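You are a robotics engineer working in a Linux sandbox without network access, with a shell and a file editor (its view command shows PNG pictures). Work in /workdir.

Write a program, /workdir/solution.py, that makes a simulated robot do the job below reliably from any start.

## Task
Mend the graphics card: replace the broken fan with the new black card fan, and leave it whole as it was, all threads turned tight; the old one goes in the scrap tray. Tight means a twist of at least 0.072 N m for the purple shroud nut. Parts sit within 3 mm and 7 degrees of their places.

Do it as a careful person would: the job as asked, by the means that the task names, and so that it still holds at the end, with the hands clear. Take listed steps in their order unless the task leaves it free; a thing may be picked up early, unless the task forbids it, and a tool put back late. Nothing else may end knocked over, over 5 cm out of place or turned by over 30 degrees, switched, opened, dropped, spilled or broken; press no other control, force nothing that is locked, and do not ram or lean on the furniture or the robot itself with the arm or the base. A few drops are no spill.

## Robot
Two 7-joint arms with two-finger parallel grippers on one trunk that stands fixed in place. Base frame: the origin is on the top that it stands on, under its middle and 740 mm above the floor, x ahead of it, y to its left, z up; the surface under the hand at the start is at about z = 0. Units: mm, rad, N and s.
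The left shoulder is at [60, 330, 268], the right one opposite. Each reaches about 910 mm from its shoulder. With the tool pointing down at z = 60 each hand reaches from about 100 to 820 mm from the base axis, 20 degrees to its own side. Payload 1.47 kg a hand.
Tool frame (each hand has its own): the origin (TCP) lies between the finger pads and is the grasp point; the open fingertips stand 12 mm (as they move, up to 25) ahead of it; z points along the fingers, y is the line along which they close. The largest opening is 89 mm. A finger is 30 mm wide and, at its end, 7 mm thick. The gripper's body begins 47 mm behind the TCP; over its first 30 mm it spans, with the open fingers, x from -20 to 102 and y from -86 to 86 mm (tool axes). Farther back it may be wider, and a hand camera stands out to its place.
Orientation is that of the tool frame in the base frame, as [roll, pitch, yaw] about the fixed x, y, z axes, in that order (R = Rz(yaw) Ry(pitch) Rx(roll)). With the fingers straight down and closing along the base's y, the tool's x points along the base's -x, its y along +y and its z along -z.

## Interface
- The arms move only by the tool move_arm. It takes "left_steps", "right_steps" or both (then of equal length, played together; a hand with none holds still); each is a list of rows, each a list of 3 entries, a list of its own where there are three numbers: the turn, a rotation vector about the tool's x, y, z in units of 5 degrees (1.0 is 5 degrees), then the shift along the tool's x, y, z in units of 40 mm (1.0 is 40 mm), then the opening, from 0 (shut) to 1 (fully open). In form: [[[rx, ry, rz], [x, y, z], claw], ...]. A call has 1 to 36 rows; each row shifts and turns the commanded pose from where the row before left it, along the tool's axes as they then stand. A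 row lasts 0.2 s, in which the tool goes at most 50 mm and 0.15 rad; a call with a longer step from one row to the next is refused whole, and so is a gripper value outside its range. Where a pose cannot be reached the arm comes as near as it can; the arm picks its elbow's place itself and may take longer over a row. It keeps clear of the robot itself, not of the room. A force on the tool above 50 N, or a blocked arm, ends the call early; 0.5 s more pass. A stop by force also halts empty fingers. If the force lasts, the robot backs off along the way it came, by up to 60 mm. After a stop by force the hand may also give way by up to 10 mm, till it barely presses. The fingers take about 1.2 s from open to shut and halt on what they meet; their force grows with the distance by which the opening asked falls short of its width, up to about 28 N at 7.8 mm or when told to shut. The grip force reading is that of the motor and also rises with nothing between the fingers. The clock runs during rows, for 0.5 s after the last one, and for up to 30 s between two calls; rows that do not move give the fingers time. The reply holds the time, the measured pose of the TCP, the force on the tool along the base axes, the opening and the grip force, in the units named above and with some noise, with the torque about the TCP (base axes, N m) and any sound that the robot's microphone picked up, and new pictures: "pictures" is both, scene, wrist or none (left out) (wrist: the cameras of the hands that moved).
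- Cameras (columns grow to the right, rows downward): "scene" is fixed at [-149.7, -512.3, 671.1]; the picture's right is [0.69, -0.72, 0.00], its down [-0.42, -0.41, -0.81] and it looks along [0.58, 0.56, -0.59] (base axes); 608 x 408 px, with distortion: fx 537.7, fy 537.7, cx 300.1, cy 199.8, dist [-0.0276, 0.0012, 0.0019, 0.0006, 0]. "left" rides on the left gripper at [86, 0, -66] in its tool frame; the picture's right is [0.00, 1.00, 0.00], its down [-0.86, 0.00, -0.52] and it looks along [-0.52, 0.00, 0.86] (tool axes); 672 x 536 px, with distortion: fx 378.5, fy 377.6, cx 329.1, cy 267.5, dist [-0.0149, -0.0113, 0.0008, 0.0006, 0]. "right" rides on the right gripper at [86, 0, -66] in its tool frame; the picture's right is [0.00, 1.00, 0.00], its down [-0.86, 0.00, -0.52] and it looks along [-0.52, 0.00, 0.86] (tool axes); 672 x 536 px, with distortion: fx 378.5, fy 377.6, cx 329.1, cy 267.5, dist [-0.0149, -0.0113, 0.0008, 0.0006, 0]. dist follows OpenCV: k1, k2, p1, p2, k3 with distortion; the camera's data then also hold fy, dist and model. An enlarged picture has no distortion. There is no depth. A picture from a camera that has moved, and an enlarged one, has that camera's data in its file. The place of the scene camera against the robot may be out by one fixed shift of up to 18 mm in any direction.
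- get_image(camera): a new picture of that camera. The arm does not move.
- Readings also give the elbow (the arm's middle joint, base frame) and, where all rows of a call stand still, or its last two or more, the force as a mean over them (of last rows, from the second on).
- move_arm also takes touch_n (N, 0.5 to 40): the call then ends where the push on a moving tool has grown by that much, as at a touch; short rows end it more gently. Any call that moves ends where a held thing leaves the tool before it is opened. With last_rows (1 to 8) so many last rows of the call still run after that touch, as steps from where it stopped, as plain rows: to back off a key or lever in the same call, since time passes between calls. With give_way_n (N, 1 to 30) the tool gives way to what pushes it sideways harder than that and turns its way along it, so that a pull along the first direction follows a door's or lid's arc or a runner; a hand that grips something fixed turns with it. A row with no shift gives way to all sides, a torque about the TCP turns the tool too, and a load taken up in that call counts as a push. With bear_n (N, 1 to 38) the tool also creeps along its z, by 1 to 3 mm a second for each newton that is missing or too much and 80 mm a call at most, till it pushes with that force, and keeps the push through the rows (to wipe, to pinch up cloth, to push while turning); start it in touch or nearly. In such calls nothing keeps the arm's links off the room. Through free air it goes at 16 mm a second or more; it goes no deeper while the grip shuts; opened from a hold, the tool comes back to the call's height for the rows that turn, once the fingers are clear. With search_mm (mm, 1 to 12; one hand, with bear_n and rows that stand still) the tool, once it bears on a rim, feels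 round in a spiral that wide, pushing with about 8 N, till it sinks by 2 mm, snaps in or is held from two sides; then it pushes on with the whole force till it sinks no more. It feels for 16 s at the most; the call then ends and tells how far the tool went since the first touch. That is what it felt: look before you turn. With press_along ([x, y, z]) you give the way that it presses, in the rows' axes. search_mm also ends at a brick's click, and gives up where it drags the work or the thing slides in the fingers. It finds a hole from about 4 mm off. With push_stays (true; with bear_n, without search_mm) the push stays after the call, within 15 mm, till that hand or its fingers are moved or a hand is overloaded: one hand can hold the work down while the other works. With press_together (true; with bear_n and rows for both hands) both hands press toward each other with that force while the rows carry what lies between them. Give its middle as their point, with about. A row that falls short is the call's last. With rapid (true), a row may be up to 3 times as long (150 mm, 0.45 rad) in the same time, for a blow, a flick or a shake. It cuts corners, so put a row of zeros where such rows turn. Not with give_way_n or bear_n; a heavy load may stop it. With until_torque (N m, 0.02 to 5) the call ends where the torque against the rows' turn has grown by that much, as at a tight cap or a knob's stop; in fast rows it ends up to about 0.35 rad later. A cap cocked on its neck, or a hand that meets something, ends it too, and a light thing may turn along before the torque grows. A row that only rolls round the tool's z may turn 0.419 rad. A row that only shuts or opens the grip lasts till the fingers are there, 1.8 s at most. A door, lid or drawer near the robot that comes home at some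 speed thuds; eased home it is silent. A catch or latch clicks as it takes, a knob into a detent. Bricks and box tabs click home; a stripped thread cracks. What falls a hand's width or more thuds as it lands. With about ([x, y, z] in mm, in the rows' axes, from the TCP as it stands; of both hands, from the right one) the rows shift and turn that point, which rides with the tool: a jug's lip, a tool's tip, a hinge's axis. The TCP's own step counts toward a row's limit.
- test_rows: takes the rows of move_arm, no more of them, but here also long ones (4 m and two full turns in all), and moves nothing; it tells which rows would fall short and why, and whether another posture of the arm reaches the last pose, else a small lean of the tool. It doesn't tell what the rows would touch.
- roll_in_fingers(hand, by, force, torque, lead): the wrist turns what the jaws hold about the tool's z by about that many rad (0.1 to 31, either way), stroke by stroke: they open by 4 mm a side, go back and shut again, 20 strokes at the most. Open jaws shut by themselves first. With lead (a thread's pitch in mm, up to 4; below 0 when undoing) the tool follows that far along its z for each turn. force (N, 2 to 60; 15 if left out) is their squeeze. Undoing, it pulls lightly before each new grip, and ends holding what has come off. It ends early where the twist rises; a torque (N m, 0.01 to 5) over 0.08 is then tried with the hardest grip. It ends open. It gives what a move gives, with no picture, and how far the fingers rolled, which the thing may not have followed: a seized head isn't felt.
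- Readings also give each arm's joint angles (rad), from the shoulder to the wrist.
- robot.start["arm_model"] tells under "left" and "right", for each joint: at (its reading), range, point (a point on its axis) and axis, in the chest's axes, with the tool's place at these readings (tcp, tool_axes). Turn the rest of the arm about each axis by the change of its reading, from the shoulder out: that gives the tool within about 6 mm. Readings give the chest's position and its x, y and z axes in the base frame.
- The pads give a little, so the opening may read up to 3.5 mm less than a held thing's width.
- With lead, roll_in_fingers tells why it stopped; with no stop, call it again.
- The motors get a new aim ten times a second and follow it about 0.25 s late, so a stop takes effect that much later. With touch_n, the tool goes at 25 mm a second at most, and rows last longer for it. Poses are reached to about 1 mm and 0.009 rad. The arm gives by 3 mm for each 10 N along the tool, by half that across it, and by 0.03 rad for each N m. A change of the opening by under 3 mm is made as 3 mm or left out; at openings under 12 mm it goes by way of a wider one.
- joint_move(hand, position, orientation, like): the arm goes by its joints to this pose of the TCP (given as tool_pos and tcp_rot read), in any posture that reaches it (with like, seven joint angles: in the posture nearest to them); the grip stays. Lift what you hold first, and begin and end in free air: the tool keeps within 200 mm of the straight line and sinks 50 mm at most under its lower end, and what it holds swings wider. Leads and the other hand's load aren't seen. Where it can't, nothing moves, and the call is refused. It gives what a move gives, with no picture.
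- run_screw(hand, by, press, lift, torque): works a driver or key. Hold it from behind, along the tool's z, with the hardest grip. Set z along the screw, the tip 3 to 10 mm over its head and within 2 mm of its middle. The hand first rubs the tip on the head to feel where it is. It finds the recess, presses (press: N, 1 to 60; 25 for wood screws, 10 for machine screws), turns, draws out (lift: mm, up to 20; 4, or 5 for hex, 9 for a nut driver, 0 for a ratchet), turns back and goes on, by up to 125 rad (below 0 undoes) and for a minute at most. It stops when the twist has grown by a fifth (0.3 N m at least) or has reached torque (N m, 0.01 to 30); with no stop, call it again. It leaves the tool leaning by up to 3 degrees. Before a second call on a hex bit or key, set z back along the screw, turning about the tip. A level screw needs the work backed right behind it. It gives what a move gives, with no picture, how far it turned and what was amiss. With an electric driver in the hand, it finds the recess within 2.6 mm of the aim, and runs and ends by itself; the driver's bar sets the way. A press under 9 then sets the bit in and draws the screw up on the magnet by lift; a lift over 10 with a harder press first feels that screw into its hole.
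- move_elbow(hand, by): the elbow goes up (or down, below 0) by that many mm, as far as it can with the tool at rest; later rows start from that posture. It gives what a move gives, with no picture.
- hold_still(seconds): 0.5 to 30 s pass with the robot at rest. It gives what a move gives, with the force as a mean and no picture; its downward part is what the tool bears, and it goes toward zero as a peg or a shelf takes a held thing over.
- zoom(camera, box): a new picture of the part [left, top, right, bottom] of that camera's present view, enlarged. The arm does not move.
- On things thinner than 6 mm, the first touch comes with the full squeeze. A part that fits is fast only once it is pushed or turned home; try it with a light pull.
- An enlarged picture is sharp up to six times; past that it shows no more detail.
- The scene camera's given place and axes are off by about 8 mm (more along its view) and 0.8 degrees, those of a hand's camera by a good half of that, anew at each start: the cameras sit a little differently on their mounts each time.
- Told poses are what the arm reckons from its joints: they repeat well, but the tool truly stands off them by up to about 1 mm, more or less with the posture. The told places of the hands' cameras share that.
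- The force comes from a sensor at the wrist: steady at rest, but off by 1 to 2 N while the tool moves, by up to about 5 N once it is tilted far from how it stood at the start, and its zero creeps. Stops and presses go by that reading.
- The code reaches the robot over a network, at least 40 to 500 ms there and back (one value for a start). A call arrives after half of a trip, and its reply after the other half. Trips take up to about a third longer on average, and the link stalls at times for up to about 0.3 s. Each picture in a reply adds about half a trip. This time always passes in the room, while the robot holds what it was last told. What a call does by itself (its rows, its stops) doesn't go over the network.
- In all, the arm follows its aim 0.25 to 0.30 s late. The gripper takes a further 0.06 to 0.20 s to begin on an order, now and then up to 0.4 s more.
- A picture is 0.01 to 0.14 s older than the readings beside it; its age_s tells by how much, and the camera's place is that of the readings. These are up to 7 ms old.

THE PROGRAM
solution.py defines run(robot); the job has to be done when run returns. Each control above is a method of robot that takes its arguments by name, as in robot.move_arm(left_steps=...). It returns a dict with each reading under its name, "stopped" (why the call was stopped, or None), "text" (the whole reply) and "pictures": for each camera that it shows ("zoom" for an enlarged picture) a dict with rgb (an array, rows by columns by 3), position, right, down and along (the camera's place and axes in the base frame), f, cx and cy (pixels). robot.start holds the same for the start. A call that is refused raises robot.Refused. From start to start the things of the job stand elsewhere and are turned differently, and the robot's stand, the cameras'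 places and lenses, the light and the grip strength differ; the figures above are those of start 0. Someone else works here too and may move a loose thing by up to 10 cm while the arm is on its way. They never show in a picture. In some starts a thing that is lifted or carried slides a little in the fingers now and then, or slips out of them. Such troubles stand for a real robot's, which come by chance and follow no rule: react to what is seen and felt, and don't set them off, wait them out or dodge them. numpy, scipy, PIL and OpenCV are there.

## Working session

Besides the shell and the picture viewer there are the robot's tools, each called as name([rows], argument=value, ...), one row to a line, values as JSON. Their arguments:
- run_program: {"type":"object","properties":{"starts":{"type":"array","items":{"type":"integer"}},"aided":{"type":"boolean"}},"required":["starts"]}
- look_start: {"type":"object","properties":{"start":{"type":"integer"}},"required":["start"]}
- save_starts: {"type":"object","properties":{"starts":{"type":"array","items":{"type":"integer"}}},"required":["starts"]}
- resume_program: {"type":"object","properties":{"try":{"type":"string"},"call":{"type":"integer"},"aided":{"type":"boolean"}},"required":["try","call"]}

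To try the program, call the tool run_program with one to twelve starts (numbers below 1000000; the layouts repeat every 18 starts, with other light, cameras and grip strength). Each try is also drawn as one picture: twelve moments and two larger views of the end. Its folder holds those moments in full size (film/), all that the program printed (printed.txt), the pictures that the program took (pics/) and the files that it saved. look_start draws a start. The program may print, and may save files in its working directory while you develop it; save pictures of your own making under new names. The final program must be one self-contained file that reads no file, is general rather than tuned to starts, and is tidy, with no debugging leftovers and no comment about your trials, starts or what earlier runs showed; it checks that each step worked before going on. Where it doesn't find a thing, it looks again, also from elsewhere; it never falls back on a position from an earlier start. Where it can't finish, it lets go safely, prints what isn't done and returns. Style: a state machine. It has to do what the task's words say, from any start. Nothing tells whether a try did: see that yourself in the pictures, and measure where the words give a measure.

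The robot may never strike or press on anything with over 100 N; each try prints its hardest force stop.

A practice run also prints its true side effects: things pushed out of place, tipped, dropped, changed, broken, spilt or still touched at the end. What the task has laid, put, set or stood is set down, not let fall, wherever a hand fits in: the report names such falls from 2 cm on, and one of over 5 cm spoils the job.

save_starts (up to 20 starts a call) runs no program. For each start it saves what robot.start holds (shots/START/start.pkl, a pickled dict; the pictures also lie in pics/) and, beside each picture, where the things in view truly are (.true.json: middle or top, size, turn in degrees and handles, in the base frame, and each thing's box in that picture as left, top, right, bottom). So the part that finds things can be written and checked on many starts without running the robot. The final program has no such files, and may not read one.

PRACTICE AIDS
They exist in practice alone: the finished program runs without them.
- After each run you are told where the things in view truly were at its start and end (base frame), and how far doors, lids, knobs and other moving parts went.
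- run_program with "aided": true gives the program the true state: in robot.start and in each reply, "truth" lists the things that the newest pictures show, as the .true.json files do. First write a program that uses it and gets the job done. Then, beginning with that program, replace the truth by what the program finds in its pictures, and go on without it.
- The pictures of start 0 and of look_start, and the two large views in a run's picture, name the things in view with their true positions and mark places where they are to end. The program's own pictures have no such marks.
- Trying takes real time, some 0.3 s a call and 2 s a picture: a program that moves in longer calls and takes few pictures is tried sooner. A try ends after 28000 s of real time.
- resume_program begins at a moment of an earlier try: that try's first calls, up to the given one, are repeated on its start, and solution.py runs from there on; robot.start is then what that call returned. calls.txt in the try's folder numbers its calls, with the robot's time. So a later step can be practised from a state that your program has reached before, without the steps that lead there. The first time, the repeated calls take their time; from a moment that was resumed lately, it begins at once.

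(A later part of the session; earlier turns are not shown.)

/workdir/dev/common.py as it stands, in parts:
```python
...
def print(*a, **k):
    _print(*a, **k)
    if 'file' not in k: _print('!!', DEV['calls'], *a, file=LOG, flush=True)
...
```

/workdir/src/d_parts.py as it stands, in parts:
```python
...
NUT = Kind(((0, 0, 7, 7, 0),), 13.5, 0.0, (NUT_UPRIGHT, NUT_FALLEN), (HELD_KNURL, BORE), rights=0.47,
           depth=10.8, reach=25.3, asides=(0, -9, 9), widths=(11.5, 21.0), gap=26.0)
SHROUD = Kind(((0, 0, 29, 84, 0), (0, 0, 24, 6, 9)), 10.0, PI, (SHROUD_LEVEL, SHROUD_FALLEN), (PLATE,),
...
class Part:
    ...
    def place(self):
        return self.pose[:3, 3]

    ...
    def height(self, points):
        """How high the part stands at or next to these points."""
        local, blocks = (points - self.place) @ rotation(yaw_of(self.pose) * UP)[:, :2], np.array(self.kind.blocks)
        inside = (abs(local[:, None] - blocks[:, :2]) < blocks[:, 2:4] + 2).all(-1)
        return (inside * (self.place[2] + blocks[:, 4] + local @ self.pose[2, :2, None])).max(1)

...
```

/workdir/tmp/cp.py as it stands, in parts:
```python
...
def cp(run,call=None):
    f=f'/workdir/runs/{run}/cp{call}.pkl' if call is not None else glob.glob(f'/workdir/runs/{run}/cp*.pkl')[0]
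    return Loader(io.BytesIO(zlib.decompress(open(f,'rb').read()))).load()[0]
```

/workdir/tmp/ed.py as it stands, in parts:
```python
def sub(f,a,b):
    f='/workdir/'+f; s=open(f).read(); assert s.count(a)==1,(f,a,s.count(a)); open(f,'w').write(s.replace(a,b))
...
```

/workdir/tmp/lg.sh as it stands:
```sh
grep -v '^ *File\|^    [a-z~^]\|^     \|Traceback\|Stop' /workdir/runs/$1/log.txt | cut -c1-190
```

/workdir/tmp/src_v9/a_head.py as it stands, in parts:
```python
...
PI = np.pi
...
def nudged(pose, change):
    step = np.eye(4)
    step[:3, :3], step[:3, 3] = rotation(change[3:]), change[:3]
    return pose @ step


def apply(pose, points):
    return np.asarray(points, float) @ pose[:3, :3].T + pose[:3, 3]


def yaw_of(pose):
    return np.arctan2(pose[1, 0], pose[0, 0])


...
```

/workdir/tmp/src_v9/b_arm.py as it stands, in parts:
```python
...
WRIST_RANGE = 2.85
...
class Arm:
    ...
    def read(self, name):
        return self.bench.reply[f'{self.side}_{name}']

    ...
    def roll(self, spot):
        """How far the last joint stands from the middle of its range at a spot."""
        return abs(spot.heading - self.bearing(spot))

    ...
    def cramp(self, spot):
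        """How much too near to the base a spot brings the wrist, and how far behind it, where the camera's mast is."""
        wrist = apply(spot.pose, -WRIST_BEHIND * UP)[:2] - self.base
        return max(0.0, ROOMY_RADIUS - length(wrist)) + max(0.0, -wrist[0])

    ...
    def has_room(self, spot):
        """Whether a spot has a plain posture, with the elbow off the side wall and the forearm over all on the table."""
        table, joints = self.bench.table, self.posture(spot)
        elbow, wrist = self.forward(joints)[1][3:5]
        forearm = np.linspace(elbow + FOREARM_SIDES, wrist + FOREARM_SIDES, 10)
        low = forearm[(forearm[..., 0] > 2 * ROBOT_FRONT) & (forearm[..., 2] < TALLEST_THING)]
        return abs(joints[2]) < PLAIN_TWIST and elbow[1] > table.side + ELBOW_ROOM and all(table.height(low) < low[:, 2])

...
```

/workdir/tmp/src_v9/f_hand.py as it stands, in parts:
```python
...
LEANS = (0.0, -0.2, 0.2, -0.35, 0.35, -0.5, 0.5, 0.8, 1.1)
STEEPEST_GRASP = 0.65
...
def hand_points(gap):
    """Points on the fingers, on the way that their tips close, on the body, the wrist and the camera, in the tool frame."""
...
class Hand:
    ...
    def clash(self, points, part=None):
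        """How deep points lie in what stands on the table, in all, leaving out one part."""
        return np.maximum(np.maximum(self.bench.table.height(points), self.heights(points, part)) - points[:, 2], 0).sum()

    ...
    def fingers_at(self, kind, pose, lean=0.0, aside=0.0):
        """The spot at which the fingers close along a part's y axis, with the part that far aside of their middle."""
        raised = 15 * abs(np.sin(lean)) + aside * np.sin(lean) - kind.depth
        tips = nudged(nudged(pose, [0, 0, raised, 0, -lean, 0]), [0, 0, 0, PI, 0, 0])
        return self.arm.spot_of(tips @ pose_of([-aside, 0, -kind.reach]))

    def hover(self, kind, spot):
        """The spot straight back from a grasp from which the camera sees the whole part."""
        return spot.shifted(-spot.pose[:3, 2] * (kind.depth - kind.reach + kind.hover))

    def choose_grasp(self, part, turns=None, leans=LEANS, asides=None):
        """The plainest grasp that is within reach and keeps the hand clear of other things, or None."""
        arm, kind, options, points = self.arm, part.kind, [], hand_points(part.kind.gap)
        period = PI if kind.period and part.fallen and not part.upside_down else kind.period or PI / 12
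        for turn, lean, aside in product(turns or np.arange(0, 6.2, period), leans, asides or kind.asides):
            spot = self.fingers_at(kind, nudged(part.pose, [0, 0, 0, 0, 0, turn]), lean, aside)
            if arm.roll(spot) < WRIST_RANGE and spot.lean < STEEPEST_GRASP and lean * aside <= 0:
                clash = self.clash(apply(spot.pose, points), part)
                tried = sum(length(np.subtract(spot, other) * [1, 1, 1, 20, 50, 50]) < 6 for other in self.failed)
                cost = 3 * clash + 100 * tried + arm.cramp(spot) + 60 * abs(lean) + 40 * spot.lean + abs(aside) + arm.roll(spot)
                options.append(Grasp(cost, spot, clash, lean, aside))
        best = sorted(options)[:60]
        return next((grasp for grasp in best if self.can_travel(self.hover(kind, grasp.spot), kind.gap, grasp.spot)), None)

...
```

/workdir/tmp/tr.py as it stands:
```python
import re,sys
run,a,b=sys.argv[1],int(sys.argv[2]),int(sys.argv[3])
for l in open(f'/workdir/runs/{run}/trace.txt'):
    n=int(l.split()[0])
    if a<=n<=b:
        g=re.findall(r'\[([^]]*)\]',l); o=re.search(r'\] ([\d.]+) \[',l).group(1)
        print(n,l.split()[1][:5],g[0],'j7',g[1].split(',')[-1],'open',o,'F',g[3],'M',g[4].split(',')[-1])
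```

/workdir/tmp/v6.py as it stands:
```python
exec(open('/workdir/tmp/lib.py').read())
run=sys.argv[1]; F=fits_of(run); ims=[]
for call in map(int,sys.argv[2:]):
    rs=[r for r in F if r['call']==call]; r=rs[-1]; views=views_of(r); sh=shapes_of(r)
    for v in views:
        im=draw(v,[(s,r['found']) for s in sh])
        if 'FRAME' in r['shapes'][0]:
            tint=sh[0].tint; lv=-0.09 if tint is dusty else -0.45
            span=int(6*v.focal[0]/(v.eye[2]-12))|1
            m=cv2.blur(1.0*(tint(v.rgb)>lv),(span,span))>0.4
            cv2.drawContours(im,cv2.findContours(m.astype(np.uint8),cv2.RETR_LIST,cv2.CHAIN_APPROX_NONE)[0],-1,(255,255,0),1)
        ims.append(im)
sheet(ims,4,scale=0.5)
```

```bash
cd /workdir && python tmp/v6.py 054_start321 839 869 913 992 && cp tmp/a.png tmp/a321.png; sh tmp/lg.sh 054_start312 | tail -42 | cut -c1-150
```

```text
!! 521 check_nut_parked: the fingers met something by the nut
== check_nut_parked turn 3 call 523 t 1039.9
   530 elbow 0.335 [97.0, -208.0, 537.2] [0.32 -0.32 0.52]
   532 sight nut 0 [155.70 110.58 12.03] off [0.51 -0.34 -0.88] tilt 0.132 support 0.350
   532 sight nut 1 [162.20 110.27 8.35] off [7.01 -0.65 -4.55] tilt 1.529 support 0.885
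   538 elbow 0.702 [92.0, -327.9, 564.0] [0.20 0.23 -0.26]
!! 540 check_nut_parked: the fingers met something by the nut
== check_nut_parked turn 3 call 542 t 1075.5
   547 elbow 0.643 [76.1, -266.1, 558.1] [-0.25 0.11 -0.04]
   552 sight nut 0 [156.04 110.97 10.97] off [0.57 0.29 -3.85] tilt 0.147 support 0.346
   552 sight nut 1 [162.46 110.38 7.33] off [6.99 -0.30 -7.49] tilt 1.542 support 0.876
!! 556 check_nut_parked: the fingers met something by the nut
== check_nut_parked turn 3 call 558 t 1102.5
   566 sight nut 0 [156.52 111.54 14.08] off [0.79 0.76 0.20] tilt 0.148 support 0.357
   566 sight nut 1 [162.07 110.39 7.27] off [6.34 -0.40 -6.61] tilt 1.603 support 0.912
!! 571 check_nut_parked: the fingers met something by the nut
== check_nut_parked turn 3 call 573 t 1132.6
   580 sight nut 0 [155.74 110.97 11.26] off [0.41 0.20 -2.97] tilt 0.123 support 0.292
   580 sight nut 1 [162.17 110.07 7.54] off [6.84 -0.70 -6.69] tilt 1.526 support 0.844
!! 585 check_nut_parked: the fingers met something by the nut
== check_nut_parked turn 3 call 587 t 1160.6
   594 sight nut 0 [156.20 112.26 4.55] off [0.75 1.71 -9.44] tilt 0.194 support 0.275
   594 sight nut 1 [162.41 110.56 4.49] off [6.96 0.01 -9.50] tilt 1.565 support 0.897
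   601 elbow 1.574 [83.2, -282.2, 561.1] [0.09 0.32 -0.15]
!! 603 check_nut_parked: the fingers met something by the nut
== check_nut_parked turn 3 call 605 t 1192.4
   610 elbow 0.741 [81.0, -280.1, 561.0] [-0.48 -0.00 0.20]
   614 elbow 0.690 [83.0, -282.1, 561.1] [-0.11 0.12 -0.45]
   619 elbow 0.644 [83.0, -282.1, 561.1] [-0.11 0.02 -0.15]
   621 sight nut 0 [154.57 109.74 10.80] off [-1.10 -1.21 -0.41] tilt 0.357 support 0.372
   621 sight nut 1 [154.57 109.74 10.80] off [-1.10 -1.21 -0.41] tilt 0.357 support 0.372
   658 lead nut [155.50 110.16 13.50]
   662 elbow 0.261 [50.1, -340.0, 565.0] [0.21 0.22 -0.19]
   667 sight nut 0 [154.49 110.74 9.45] off [-1.02 0.58 -4.05] tilt 0.035 support 0.350
   667 sight nut 1 [162.37 110.28 7.66] off [6.87 0.13 -5.84] tilt 1.601 support 1.000
   671 elbow 0.278 [80.8, -207.1, 538.1] [0.08 -0.35 -0.21]
   675 elbow 0.295 [101.9, -183.0, 524.1] [0.33 -0.29 0.50]
   680 elbow 0.309 [110.1, -170.1, 514.0] [0.13 0.15 0.05]
   682 sight nut 0 [156.54 110.39 10.36] off [0.91 -0.27 -4.26] tilt 0.061 support 0.294
   682 sight nut 1 [162.47 110.03 7.61] off [6.83 -0.63 -7.01] tilt 1.523 support 0.838
!! 688 check_nut_parked: the fingers met something by the nut
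!! 690 Not done: take the nuts off, take the shroud off, put the broken fan in the scrap tray, seat the new fan, put the shroud back, turn the nuts ti
```

View /workdir/tmp/a321.png

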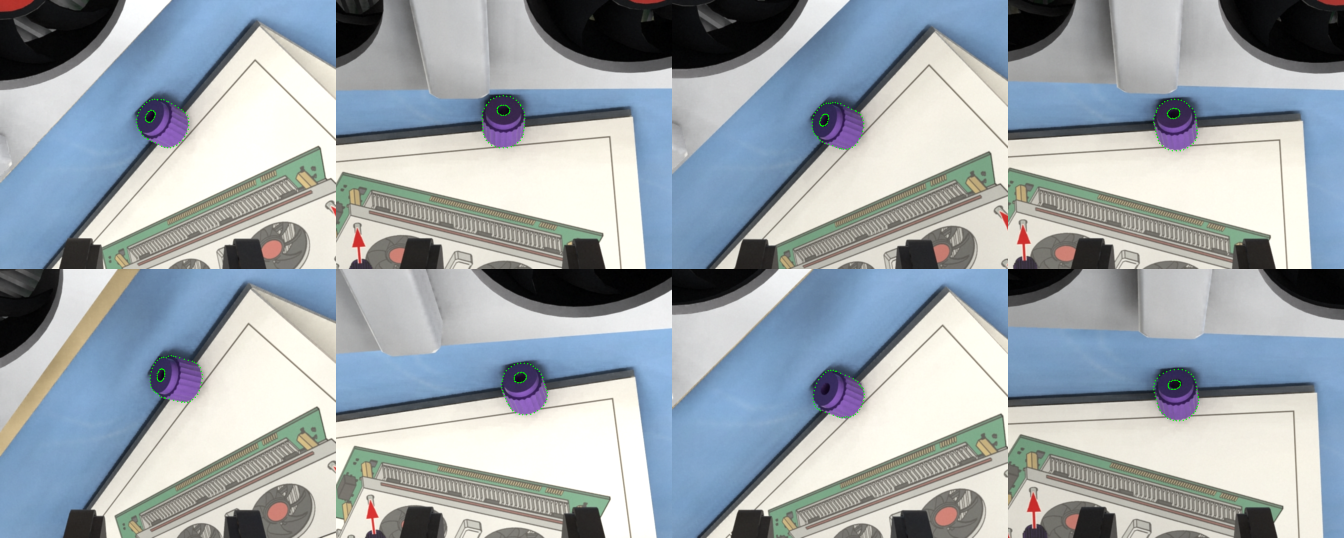

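```bash
cd /workdir && sh tmp/lg.sh 054_start312 | grep -n "card\|tray\|DROP\|park\b\|!!" | cut -c1-170; for c in 540 556 571 585 603 688; do python tmp/tr.py 054_start312 $((c-2)) $c; echo; done; python tmp/v6.py 054_start312 532 566 594 682 && cp tmp/a.png tmp/a312.png
```

```text
2:== find_card turn 0 call 2 t 5.5
7:   41 card [180.41 -50.99 0.00] 0.002 tray [165.31 177.58 24.00] fan [162.26 -241.92 12.40]
13:   78 park nut [265.00 125.00 13.50] [265.00 125.00 28.00 1.15 -0.00 0.00]
14:   80 DROP nut [264.60 125.30 94.20]
15:!! 82 undo_nut: the nut slipped out of the fingers
27:   125 park nut [265.00 170.00 14.03] [265.23 169.82 28.37 2.49 0.00 0.00]
33:   156 park nut [279.90 56.01 12.39] [279.74 64.98 27.18 -1.55 -1.10 -0.02]
42:   208 park nut [280.00 155.00 13.50] [280.00 155.00 28.00 1.15 0.00 -0.00]
43:   210 DROP nut [278.20 155.00 94.50]
44:!! 212 undo_nut: the nut slipped out of the fingers
58:   285 park nut [265.00 170.00 13.50] [265.00 170.00 28.00 1.18 0.00 -0.00]
59:   287 DROP nut [239.20 114.70 93.60]
60:!! 289 undo_nut: the nut slipped out of the fingers
73:   359 park nut [265.00 170.00 13.50] [265.00 170.00 28.00 1.18 0.00 -0.00]
74:   361 DROP nut [178.10 56.10 94.30]
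75:!! 363 undo_nut: the nut slipped out of the fingers
91:!! 448 check_nut_parked: the fingers met something by the nut
95:!! 460 check_nut_parked: the fingers met something by the nut
99:!! 472 check_nut_parked: the fingers met something by the nut
105:!! 492 check_nut_parked: the fingers met something by the nut
110:!! 508 check_nut_parked: the fingers met something by the nut
114:!! 521 check_nut_parked: the fingers met something by the nut
120:!! 540 check_nut_parked: the fingers met something by the nut
125:!! 556 check_nut_parked: the fingers met something by the nut
129:!! 571 check_nut_parked: the fingers met something by the nut
133:!! 585 check_nut_parked: the fingers met something by the nut
138:!! 603 check_nut_parked: the fingers met something by the nut
154:!! 688 check_nut_parked: the fingers met something by the nut
155:!! 690 Not done: take the nuts off, take the shroud off, put the broken fan in the scrap tray, seat the new fan, put the shroud back, turn the nuts tight, get the han
538 joint 165.8, 61.2, 103.8 j7  -1.314 open 25.6 F -0.4, 0.1, -0.1 M  -0.03
539 move_ 165.6, 61.2, 104.1 j7  -1.316 open 25.6 F -0.44, 0.09, -0.18 M  -0.03
540 move_ 158.8, 94.9, 40.1 j7  -1.97 open 25.6 F -0.1, -0.2, 0.0 M  -0.02

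555 move_ 162.5, 120.8, 109.6 j7  -2.85 open 25.6 F -0.47, -0.06, -0.38 M  0.03
556 move_ 155.9, 111.1, 50.7 j7  -2.848 open 25.6 F -0.2, -0.3, 0.8 M  0.02

569 move_ 181.1, 103.7, 106.5 j7  -0.707 open 25.6 F -0.3, 0.0, -0.3 M  0.02
570 move_ 171.0, 133.9, 107.8 j7  0.195 open 25.6 F -0.36, -0.15, -0.47 M  0.06
571 move_ 158.8, 116.6, 50.4 j7  0.175 open 25.6 F -0.3, -0.1, 0.8 M  0.05

583 move_ 159.5, 127.2, 109.3 j7  -1.801 open 25.6 F -0.4, 0.0, -0.3 M  0.04
584 move_ 147.6, 119.2, 109.9 j7  -0.723 open 25.6 F -0.35, -0.09, -0.37 M  0.02
585 move_ 155.1, 110.9, 50.3 j7  -0.712 open 25.6 F -0.6, 0.0, 1.1 M  0.03

601 joint 189.5, 73.4, 100.3 j7  -1.906 open 25.6 F -0.5, 0.1, -0.2 M  -0.01
602 move_ 189.5, 73.4, 100.3 j7  -1.906 open 25.6 F -0.53, -0.01, -0.19 M  -0.02
603 move_ 168.8, 96.4, 43.6 j7  -2.155 open 25.6 F -0.5, -0.1, 0.5 M  -0.03

686 move_ 148.9, 86.3, 106.4 j7  -0.859 open 26.0 F -0.3, -0.1, 0.0 M  0.01
687 move_ 138.9, 62.1, 103.8 j7  0.384 open 26.0 F -0.41, 0.04, -0.17 M  -0.02
688 move_ 150.1, 95.2, 39.9 j7  0.562 open 26.0 F -0.4, -0.2, 0.6 M  -0.03
```

View /workdir/tmp/a312.png

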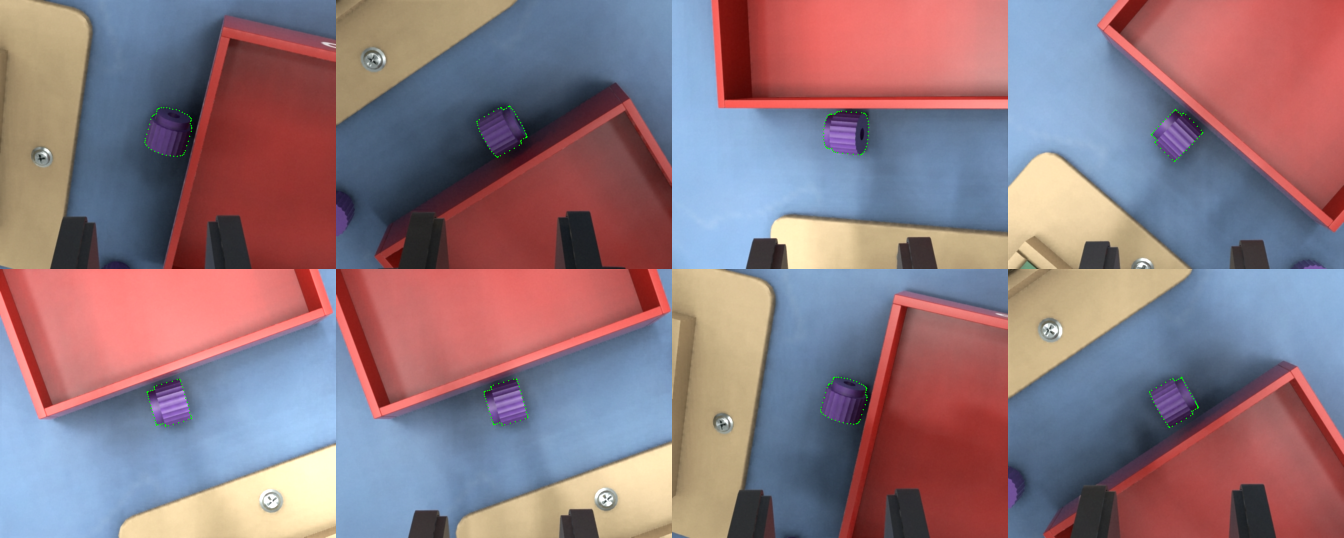

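```bash
cd /workdir && cat src/e_bench.py; cat tmp/cp.py; cat tmp/ed.py; cat dev/mk.sh; ls runs/054_start321/cp*.pkl | tail -14 | xargs -n1 basename | tr '\n' ' '; ls runs/054_start312/cp*.pkl | xargs -n1 basename | tr '\n' ' '
```

```text
# ---------------------------------------------------------------- the bench

OUTLOOKS = [(300, -100, PI), (330, -330, -PI / 2), (330, -100, 0.0), (280, 60, PI / 2)]
OUTLOOK_HEIGHT = 400.0
CAMERA_DOWN = 0.54
WALL_HEIGHT = 1000.0


class Table:
    """Where the table is bare, and a guess of how high things stand elsewhere: they rise steeply from their near side."""

    STEP = 5.0
    CORNER = np.array([-200.0, -700.0])

    def __init__(self, views):
        self.cells = np.dstack([self.CORNER + self.STEP * np.indices((200, 240)).transpose(1, 2, 0), np.zeros((200, 240))])
        bare = False
        for view in views:
            pixels = view.project(self.cells)
            colours = view.colours(pixels)
            bare |= view.shows(pixels) & (share(warm, colours) < -0.18) & (share(purple, colours) < 0) & (pale(colours) > 0.35)
        self.rooms = self.STEP * ndimage.distance_transform_edt(bare)
        ahead = self.STEP * np.arange(len(bare))[:, None]
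        self.heights = 3 * (ahead - np.maximum.accumulate(ahead * bare))
        self.heights[np.flatnonzero(bare.sum(1) > 10)[-1] - 2:] = WALL_HEIGHT
        self.side = self.cells[0, np.flatnonzero(bare.sum(0) > 10)[0], 1]

    def leave_out(self, part):
        """Take a part whose shape is known out of the heights."""
        self.heights[part.distance(self.cells) < 24] = 0

    def block(self, place, radius):
        """Take note that there is no room round a place."""
        self.rooms = np.minimum(self.rooms, np.maximum(length(self.cells[..., :2] - place[:2]) - radius, 0))

    def sample(self, layer, points):
        cells = ((points[..., :2] - self.CORNER) / self.STEP).reshape(-1, 2)
        return ndimage.map_coordinates(layer, cells.T, order=1, mode='nearest').reshape(points.shape[:-1])

    def room(self, points):
        return self.sample(self.rooms, points)

    def height(self, points):
        return np.max([self.sample(self.heights, points + [0, aside, 0]) for aside in (-10, 0, 10)], 0)

    def elbow_room(self, points):
        """How far points lie from anything tall."""
        return self.sample(self.STEP * ndimage.distance_transform_edt(self.heights < 100), points)


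class Bench:
    """The robot's hands and eye, and what is known of the table."""

    def __init__(self, robot):
        self.robot, self.reply = robot, robot.start
        self.arm, self.idle = Arm(self, 'right'), Arm(self, 'left')
        self.mount, self.gains = np.eye(4), None
        self.views, self.rounds, self.table = [], 0, None
        self.lens = robot.start['pictures']['right']
        self.camera = np.linalg.inv(self.arm.pose) @ View(self.lens, self.mount, 1.0).told

    def zoom(self, point, radius):
        """An enlarged view of a point's surroundings."""
        seen = apply(np.linalg.inv(self.arm.pose @ self.camera @ self.mount), point)
        size = np.array(self.lens['rgb'].shape[1::-1])
        half = np.clip(radius * self.lens['f'] / seen[2], 45, size[1] / 2 - 1) * size / size[1]
        middle = np.clip([self.lens['cx'], self.lens['cy']] + self.lens['f'] * seen[:2] / seen[2], half, size - half)
        box = np.r_[middle - half, middle + half].round().astype(int).tolist()
        return View(self.robot.zoom(camera='right', box=box)['pictures']['zoom'], self.mount, self.gains)

    def outlooks(self):
        """Go to one place after another to look straight down on the table, each time round to somewhat other places."""
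        arm = self.arm
        shift = 45 * min(self.rounds, 1) * np.array([np.cos(2.4 * self.rounds), np.sin(2.4 * self.rounds), 0])
        self.rounds += 1
        for x, y, heading in OUTLOOKS:
            if arm.spot.z < OUTLOOK_HEIGHT - 1:
                arm.move(arm.spot.at(OUTLOOK_HEIGHT))
            arm.jump(arm.facing([x, y, OUTLOOK_HEIGHT] + shift, heading, CAMERA_DOWN))
            arm.go(FULL_OPENING, rest=2)
            picture = self.robot.get_image(camera='right')['pictures']['right']
            if self.gains is None:
                self.gains = TABLE_COLOUR / np.median(picture['rgb'][:330].reshape(-1, 3), 0)
            yield View(picture, self.mount, self.gains)

    def survey(self):
        self.views = list(self.outlooks())

    def chart(self):
        for view in self.views:
            view.stand(view.told @ self.mount)
        self.table = Table(self.views)

    def calibrate(self, hub):
        """Find how the camera truly sits on the hand, from views of a fan's hub from all round."""
        arm, sights = self.arm, []
        middle = arm.bearing(hub)
        for turn, ahead, aside, above in ((2.3, 0, 0, 150), (2.3, 80, 0, 90), (2.3, 0, 0, 55), (0.8, 0, 70, 70), (0.8, 0, 0, 55),
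                                          (-0.8, 0, -70, 70), (-0.8, 0, 0, 55), (-2.3, 0, 0, 55), (-2.3, 0, 0, 150)):
            spot = Spot(*(hub + above * UP), middle + turn)
            arm.go(spot.shifted(-spot.pose[:3, :2] @ [ahead, aside]), rest=2)
            view = self.zoom(hub, 35 if len(sights) < 2 else 22)
            blobs = spot_hubs(view, hub[2])
            if not blobs:
                continue
            guess = min(blobs, key=lambda blob: length(blob - hub))
            found = fit([view], [HUB], pose_of(guess + HUB_DEPTH * UP), [20, 20, 20, 0, 0, 0])
            if found.support > 0.7:
                sights.append((view, view.project(apply(found.pose, -HUB_DEPTH * UP))))
                self.mount, hub, scatter = solve_mount(sights, hub)
        if len(sights) < 7 or scatter > 0.5:
            raise Setback('the camera could not be calibrated')
        note('mount', self.mount[:3, 3], 'scatter', scatter, len(sights))


def solve_mount(sights, guess):
    def misses(unknown):
        mount, hub, gaps = nudged(np.eye(4), unknown[:6]), guess + [*unknown[6:], 0], []
        for view, pixel in sights:
            view.stand(view.told @ mount)
            gaps.append((view.project(hub) - pixel) * length(hub - view.eye) / view.focal[0])
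        return np.r_[np.concatenate(gaps), 0.1 * unknown / scales]

    scales = np.array([6, 6, 6, 0.01, 0.01, 0.01, 10, 10])
    best = least_squares(misses, np.zeros(8), x_scale=scales)
    return nudged(np.eye(4), best.x[:6]), guess + [*best.x[6:], 0], best.fun[:-8].std()


import glob,os,sys,pickle,zlib,io
from PIL import Image
for f in sorted(glob.glob('/workdir/src/[a-g]_*.py')): exec(open(f).read())
np.set_printoptions(precision=2,suppress=True,linewidth=200)
def note(*a): pass
class Loader(pickle.Unpickler):
    def persistent_load(self,k): return None if k in('ROBOT','NONE') else globals()[k]
def cp(run,call=None):
    f=f'/workdir/runs/{run}/cp{call}.pkl' if call is not None else glob.glob(f'/workdir/runs/{run}/cp*.pkl')[0]
    return Loader(io.BytesIO(zlib.decompress(open(f,'rb').read()))).load()[0]
def sub(f,a,b):
    f='/workdir/'+f; s=open(f).read(); assert s.count(a)==1,(f,a,s.count(a)); open(f,'w').write(s.replace(a,b))
def between(f,a,b,new):
    f='/workdir/'+f; s=open(f).read(); assert s.count(a)==1,(f,a,s.count(a)); i=s.index(a); j=s.index(b,i+len(a)); open(f,'w').write(s[:i]+new+s[j:])
A,B,C,D,E,F,G=['src/'+n+'.py' for n in 'a_head b_arm c_see d_parts e_bench f_hand g_job'.split()]
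# usage: mk.sh [experiment|-] [try call]
cd /workdir; cat src/[a-g]_*.py dev/common.py > solution.py
[ -n "$1" ] && [ "$1" != - ] && cat dev/$1.py >> solution.py
[ -n "$2" ] && echo "RESUME = '/workdir/runs/$2/cp$3.pkl'" >> solution.py
python -m py_compile solution.py
cp792.pkl cp808.pkl cp846.pkl cp861.pkl cp878.pkl cp891.pkl cp90.pkl cp904.pkl cp922.pkl cp935.pkl cp947.pkl cp96.pkl cp964.pkl cp986.pkl cp0.pkl cp132.pkl cp167.pkl cp175.pkl cp2.pkl cp214.pkl cp221.pkl cp252.pkl cp291.pkl cp298.pkl cp326.pkl cp33.pkl cp365.pkl cp373.pkl cp41.pkl cp450.pkl cp462.pkl cp474.pkl cp494.pkl cp510.pkl cp523.pkl cp542.pkl cp558.pkl cp573.pkl cp587.pkl cp605.pkl cp84.pkl cp91.pkl 
```

```bash
cd /workdir/tmp && cat > g1.py <<'E'
exec(open('cp.py').read())
for run,call,k in (('054_start321',846,0),('054_start312',450,3)):
    r=cp(run,call); h=r.hand; arm=r.arm; part=r.nuts[k]; kind=part.kind
    print(run,part.place,part.slope,yaw_of(part.pose), r.tray.place, yaw_of(r.tray.pose))
    print([ (x,round(float(r.bench.table.height(np.array([[x,part.place[1],0.]]))[0]))) for x in range(310,345,3)])
    pts=hand_points(kind.gap); opts=[]
    for turn,lean,aside in product(np.arange(0,6.2,PI/12),LEANS,(0,-9,9,-12,12)):
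        spot=h.fingers_at(kind,nudged(part.pose,[0,0,0,0,0,turn]),lean,aside)
        if arm.roll(spot)<WRIST_RANGE and spot.lean<STEEPEST_GRASP and lean*aside<=0:
            c=h.clash(apply(spot.pose,pts),part)
            cost=3*c+arm.cramp(spot)+60*abs(lean)+40*spot.lean+abs(aside)+arm.roll(spot)
            hv=h.hover(kind,spot)
            opts.append((cost,c,turn,lean,aside,15*abs(np.sin(lean))+aside*np.sin(lean),h.clash(apply(hv.pose,pts)),arm.has_room(spot) if c<300 else -1))
    for o in sorted(opts)[:25]: print(np.array(o))
    print('low only')
    for o in [o for o in sorted(opts) if o[5]<3.5][:12]: print(np.array(o))
E
python g1.py
```

```text
054_start321 [323.21 -44.17  14.3 ] 1.5710331191418774 -0.01380964600267668 [214.9  178.24  24.  ] -0.0016723551263623847
[(310, 0), (313, 0), (316, 0), (319, 0), (322, 6), (325, 15), (328, 24), (331, 33), (334, 42), (337, 51), (340, 60), (343, 69)]
[733.1  239.52   3.4    0.   -12.     0.     0.     1.  ]
[888.35 291.36   3.14   0.   -12.     0.     0.     1.  ]
[1585.4   511.04    3.14   -0.5     0.      7.19    0.     -1.  ]
[1601.42  516.29    3.4    -0.5     0.      7.19    0.     -1.  ]
[1831.05  593.48    0.26    0.5     0.      7.19    0.     -1.  ]
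[1915.27  621.47    0.      0.5     0.      7.19    0.     -1.  ]
[1917.58  635.34    3.4     0.     -9.      0.      0.     -1.  ]
[1938.43  628.54    3.67   -0.5     0.      7.19    0.     -1.  ]
[2149.75  699.81    0.52    0.5     0.      7.19    0.     -1.  ]
[2169.44  719.39    3.14    0.     -9.      0.      0.     -1.  ]
[2259.3   735.76    2.88   -0.5     0.      7.19    0.     -1.  ]
[2318.42  760.29    3.4    -0.35    0.      5.14    0.     -1.  ]
[2369.94  777.55    3.14   -0.35    0.      5.14    0.     -1.  ]
[2493.05  813.97    6.02    0.5     0.      7.19    0.     -1.  ]
[2678.79  887.99    3.67    0.    -12.      0.      0.     -1.  ]
[2848.31  936.83    3.67   -0.35    0.      5.14    0.     -1.  ]
[2912.18  966.53    0.26    0.     12.      0.    405.01   -1.  ]
[3014.47 1000.54    0.      0.     12.      0.    387.18   -1.  ]
[3048.52 1011.5     2.88    0.    -12.      0.      0.     -1.  ]
[3142.75 1030.9     0.79    0.5     0.      7.19    0.     -1.  ]
[3267.75 1076.91    2.88   -0.35    0.      5.14    0.     -1.  ]
[3345.74 1103.38    0.26    0.35    0.      5.14    0.     -1.  ]
[3410.33 1124.83    0.      0.35    0.      5.14    0.     -1.  ]
[3433.75 1127.33    2.62   -0.5     0.      7.19    0.     -1.  ]
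[3634.01 1194.2     5.76    0.5     0.      7.19    0.     -1.  ]
low only
[733.1  239.52   3.4    0.   -12.     0.     0.     1.  ]
[888.35 291.36   3.14   0.   -12.     0.     0.     1.  ]
[1917.58  635.34    3.4     0.     -9.      0.      0.     -1.  ]
[2169.44  719.39    3.14    0.     -9.      0.      0.     -1.  ]
[2678.79  887.99    3.67    0.    -12.      0.      0.     -1.  ]
[2912.18  966.53    0.26    0.     12.      0.    405.01   -1.  ]
[3014.47 1000.54    0.      0.     12.      0.    387.18   -1.  ]
[3048.52 1011.5     2.88    0.    -12.      0.      0.     -1.  ]
[3646.53 1207.99    3.4    -0.2     0.      2.98    0.     -1.  ]
[3840.07 1272.59    3.14   -0.2     0.      2.98    0.     -1.  ]
[4166.16 1384.61    0.52    0.     12.      0.    218.05   -1.  ]
[4180.59 1389.59    3.67    0.     -9.      0.      0.     -1.  ]
054_start312 [155.36 110.43  13.63] 1.55744463221624 -0.07078520614593219 [165.31 177.58  24.  ] 3.1412997058698844
[(310, 0), (313, 0), (316, 0), (319, 0), (322, 0), (325, 0), (328, 0), (331, 0), (334, 0), (337, 0), (340, 0), (343, 0)]
[16.58  1.48  1.57  0.   12.    0.    0.    1.  ]
[278.63  75.98   2.09   0.5    0.     7.19   0.     1.  ]
[305.68  91.18   1.57  -0.2   12.     0.6    0.     1.  ]
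[307.43  99.35   1.05   0.     9.     0.     0.     1.  ]
[307.99  99.35   2.36   0.     9.     0.     0.     1.  ]
[309.24  99.35   5.5    0.    -9.     0.     0.     1.  ]
[309.8   99.35   4.19   0.    -9.     0.     0.     1.  ]
[310.49  93.52   2.36  -0.2    9.     1.19   0.     1.  ]
[311.76  93.52   5.5    0.2   -9.     1.19   0.     1.  ]
[314.41  95.01   1.05  -0.2    9.     1.19   0.     1.  ]
[316.78  95.01   4.19   0.2   -9.     1.19   0.     1.  ]
[318.1   89.33   1.31   0.5    0.     7.19   0.     1.  ]
[320.46  92.03   1.05  -0.35   9.     2.06   0.     1.  ]
[322.84  92.03   4.19   0.35  -9.     2.06   0.     1.  ]
[337.47  95.51   2.36   0.5    0.     7.19   0.     1.  ]
[341.48  97.02   1.83   0.5    0.     7.19   0.     1.  ]
[365.42 106.83   2.36  -0.35   9.     2.06   0.     1.  ]
[365.73 104.51   5.5   -0.5    0.     7.19   0.     1.  ]
[366.71 106.83   5.5    0.35  -9.     2.06   0.     1.  ]
[373.35 104.31   0.    -0.5    9.     2.88   0.     1.  ]
[373.65 104.31   3.14   0.5   -9.     2.88   0.     1.  ]
[375.83 113.3    2.36   0.35   0.     5.14   0.     1.  ]
[377.29 105.97   1.05  -0.5    9.     2.88   0.     1.  ]
[378.85 116.39   2.09  -0.2    9.     1.19   0.     1.  ]
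[379.68 105.97   4.19   0.5   -9.     2.88   0.     1.  ]
low only
[16.58  1.48  1.57  0.   12.    0.    0.    1.  ]
[305.68  91.18   1.57  -0.2   12.     0.6    0.     1.  ]
[307.43  99.35   1.05   0.     9.     0.     0.     1.  ]
[307.99  99.35   2.36   0.     9.     0.     0.     1.  ]
[309.24  99.35   5.5    0.    -9.     0.     0.     1.  ]
[309.8   99.35   4.19   0.    -9.     0.     0.     1.  ]
[310.49  93.52   2.36  -0.2    9.     1.19   0.     1.  ]
[311.76  93.52   5.5    0.2   -9.     1.19   0.     1.  ]
[314.41  95.01   1.05  -0.2    9.     1.19   0.     1.  ]
[316.78  95.01   4.19   0.2   -9.     1.19   0.     1.  ]
[320.46  92.03   1.05  -0.35   9.     2.06   0.     1.  ]
[322.84  92.03   4.19   0.35  -9.     2.06   0.     1.  ]
```

```bash
cd /workdir/tmp && cat > e1.py <<'E'
exec(open('ed.py').read())
sub(D,"asides=(0, -9, 9), widths=(11.5, 21.0)","asides=(0, -9, 9, -12, 12), widths=(11.5, 21.0)")
sub(F,"""            if arm.roll(spot) < WRIST_RANGE and spot.lean < STEEPEST_GRASP and lean * aside <= 0:
""","""            shallow = lean * aside > 0 or kind is NUT and part.fallen and (15 - abs(aside)) * abs(np.sin(lean)) > 3
            if arm.roll(spot) < WRIST_RANGE and spot.lean < STEEPEST_GRASP and not shallow:
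""")
E
python e1.py && cd .. && sh dev/mk.sh e_stop 054_start321 808 && cat dev/e_stop.py
```

```text
class Stop(Exception): pass
_checkpoint = checkpoint
def checkpoint(repair, state):
    _checkpoint(repair, state)
    key = (repair.steps_done, repair.turn)
    if DEV.setdefault('key', key) != key: raise Stop
```

resume_program(try="054_start321", call=808)

```text
start 321: the program ran to its end; ended at 2277 s after 176 calls; force stops 0; side effects: none; picture: runs/055_start321/film.png
truly, at the start (base frame, mm): black card fan middle [230.0, -14.0, 36.0], turned -90.0 degrees; black card fan middle [30.0, -158.0, 6.0], turned -29.0 degrees; white fan shroud middle [230.0, -50.0, 45.0], turned -90.0 degrees; purple shroud nut middle [209.0, 26.0, 52.0], turned -90.0 degrees; purple shroud nut middle [251.0, 26.0, 52.0], turned -90.0 degrees; purple shroud nut middle [209.0, -126.0, 52.0], turned -90.0 degrees; purple shroud nut middle [251.0, -126.0, 52.0], turned -90.0 degrees; broken fan middle [230.0, -86.0, 36.0], turned -90.0 degrees; scrap tray top [215.0, 180.0, 4.0], turned -90.0 degrees; graphics card leaflet middle [444.0, -185.0, 133.0], turned -82.0 degrees; scrap tray middle [215.0, 180.0, 12.0], turned -90.0 degrees; twin fan card middle [230.0, -50.0, 34.0], turned -90.0 degrees; blue controller card middle [290.0, 413.0, 36.0], turned -90.0 degrees; yellow backup module middle [180.0, 395.0, 20.0], turned -90.0 degrees; white air filter middle [315.0, 510.0, 35.0], turned -90.0 degrees
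truly, at the end (base frame, mm): black card fan middle [231.0, -14.0, 36.0], turned -90.0 degrees; black card fan middle [230.0, -86.0, 36.0], turned 90.0 degrees; white fan shroud middle [230.0, -50.0, 45.0], turned -90.0 degrees; purple shroud nut middle [114.0, 141.0, 7.0], turned 4.0 degrees; purple shroud nut middle [310.0, 96.0, 7.0], turned -14.0 degrees; purple shroud nut middle [209.0, -126.0, 52.0], turned -56.0 degrees; purple shroud nut middle [368.0, 113.0, 7.0], turned -77.0 degrees; broken fan middle [214.0, 181.0, 10.0], turned -90.0 degrees; scrap tray top [215.0, 180.0, 4.0], turned -90.0 degrees; twin fan card middle [230.0, -50.0, 34.0], turned -90.0 degrees; graphics card leaflet middle [452.0, -186.0, 133.0], turned -81.0 degrees; scrap tray middle [215.0, 180.0, 12.0], turned -90.0 degrees
EXCEPTION Stop()
```

```bash
cd /workdir && sh tmp/lg.sh 055_start321 | cut -c1-150 | head -40; sh dev/mk.sh e_stop 054_start312 373
```

```text
== start_nut turn 0 call 808 t 1788.0
   821 lead nut [324.58 -45.15 13.50]
   825 elbow 0.298 [72.9, -313.1, 565.1] [0.26 -0.40 0.50]
   829 sight nut 0 [323.48 -45.04 13.82] off [-1.10 0.11 0.32] tilt 0.092 support 0.397
   829 sight nut 1 [330.12 -44.41 7.35] off [5.54 0.74 -6.15] tilt 1.548 support 1.000
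   835 sight nut 0 [322.58 -44.99 14.62] off [-0.79 -0.70 0.67] tilt 0.104 support 0.418
   835 sight nut 1 [329.93 -44.28 7.98] off [6.55 0.02 -5.97] tilt 1.538 support 0.982
   840 grip [-11.94 0.01 15.22] opening 15.100 spot [311.55 -47.13 29.01 3.39 0.00 0.00]
   841 park nut [310.00 155.00 13.97] [313.14 143.45 29.16 -1.31 0.00 0.00]
   849 lowered [-0.89 -0.10 0.42] [1.50 -0.40 1.00]
== start_nut turn 0 call 851 t 1886.4
   856 elbow 0.361 [135.0, -192.0, 521.0] [-0.49 0.01 -0.22]
   861 sight nut 0 [308.98 156.02 11.16] off [-0.12 1.12 -3.22] tilt 0.048 support 0.412
   861 sight nut 1 [307.49 162.83 7.50] off [-1.61 7.93 -6.88] tilt 1.631 support 1.000
   866 grip [-8.75 -0.08 15.56] opening 16.800 spot [309.43 165.23 29.16 1.51 0.00 -0.00]
   871 park nut [366.72 70.04 12.43] [361.34 78.32 27.30 -0.99 -0.92 -0.60]
   877 lowered [-0.24 0.06 -0.59] [1.80 -0.30 1.10]
== start_nut turn 0 call 879 t 1950.2
   887 sight nut 0 [368.11 64.68 9.86] off [1.63 -5.43 -1.98] tilt 0.012 support 0.966
   892 grip [-9.18 0.29 15.32] opening 16.000 spot [365.37 73.33 24.36 1.88 0.00 -0.00]
   893 park nut [310.00 140.00 13.50] [314.30 148.08 28.84 1.08 0.00 -0.00]
   898 lowered [0.53 0.66 -3.87] [1.84 0.33 2.25]
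== start_nut turn 0 call 900 t 2001.5
   906 sight nut 0 [311.54 142.03 13.06] off [1.01 1.38 3.43] tilt 0.020 support 0.987
   910 grip [-0.01 -0.31 15.53] opening 16.000 spot [311.53 141.90 27.57 1.00 -0.00 -0.00]
   914 slid nut [0.26 -0.11 -0.09] [0.00 0.01 0.00] support 1.000
   915 stud [-0.03 0.35 -0.00] 0.708
   918 lowered [-0.34 0.24 -0.13] [1.90 0.60 0.80]
== tighten_nut turn 0 call 920 t 2041.3
   924 on stud [-0.40 0.65 3.92] support 1.000
   968 stroke 8 -0.990 [-0.04, 0.21, -0.06] [1.60 0.40 0.80] 15.100
   978 twist -0.014 [-0.03 0.02 0.05 0.04 0.08 0.07 0.11 0.11 0.14 0.15] 14.700
== check_nut_home turn 0 call 980 t 2269.0
   984 on stud [-0.89 0.71 -0.27] support 0.986
== start_nut turn 1 call 984 t 2276.2
```

resume_program(try="054_start312", call=373)

```text
start 312: the program ran to its end; ended at 989 s after 126 calls; force stops 0; side effects: none; picture: runs/056_start312/film.png
truly, at the start (base frame, mm): black card fan middle [180.0, -14.0, 36.0], turned -90.0 degrees; black card fan middle [162.0, -242.0, 6.0], turned 41.0 degrees; white fan shroud middle [180.0, -50.0, 45.0], turned -90.0 degrees; purple shroud nut middle [159.0, 26.0, 52.0], turned -90.0 degrees; purple shroud nut middle [201.0, 26.0, 52.0], turned -90.0 degrees; purple shroud nut middle [159.0, -126.0, 52.0], turned -90.0 degrees; purple shroud nut middle [201.0, -126.0, 52.0], turned -90.0 degrees; broken fan middle [180.0, -86.0, 36.0], turned -90.0 degrees; scrap tray top [165.0, 180.0, 4.0], turned -90.0 degrees; graphics card leaflet middle [401.0, -168.0, 133.0], turned -102.0 degrees; scrap tray middle [165.0, 180.0, 12.0], turned -90.0 degrees; twin fan card middle [180.0, -50.0, 34.0], turned -90.0 degrees; blue controller card middle [240.0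, 413.0, 36.0], turned -90.0 degrees
truly, at the end (base frame, mm): black card fan middle [179.0, -14.0, 36.0], turned -90.0 degrees; black card fan middle [162.0, -242.0, 6.0], turned 41.0 degrees; white fan shroud middle [180.0, -50.0, 45.0], turned -90.0 degrees; purple shroud nut middle [280.0, 9.0, 7.0], turned -160.0 degrees; purple shroud nut middle [232.0, 102.0, 7.0], turned 68.0 degrees; purple shroud nut middle [280.0, 54.0, 7.0], turned -111.0 degrees; purple shroud nut middle [270.0, 112.0, 7.0], turned 36.0 degrees; broken fan middle [180.0, -86.0, 36.0], turned -90.0 degrees; scrap tray top [165.0, 180.0, 4.0], turned -90.0 degrees; twin fan card middle [180.0, -50.0, 34.0], turned -90.0 degrees; graphics card leaflet middle [401.0, -168.0, 133.0], turned -102.0 degrees; scrap tray middle [165.0, 180.0, 12.0], turned -90.0 degrees
EXCEPTION Stop()
```

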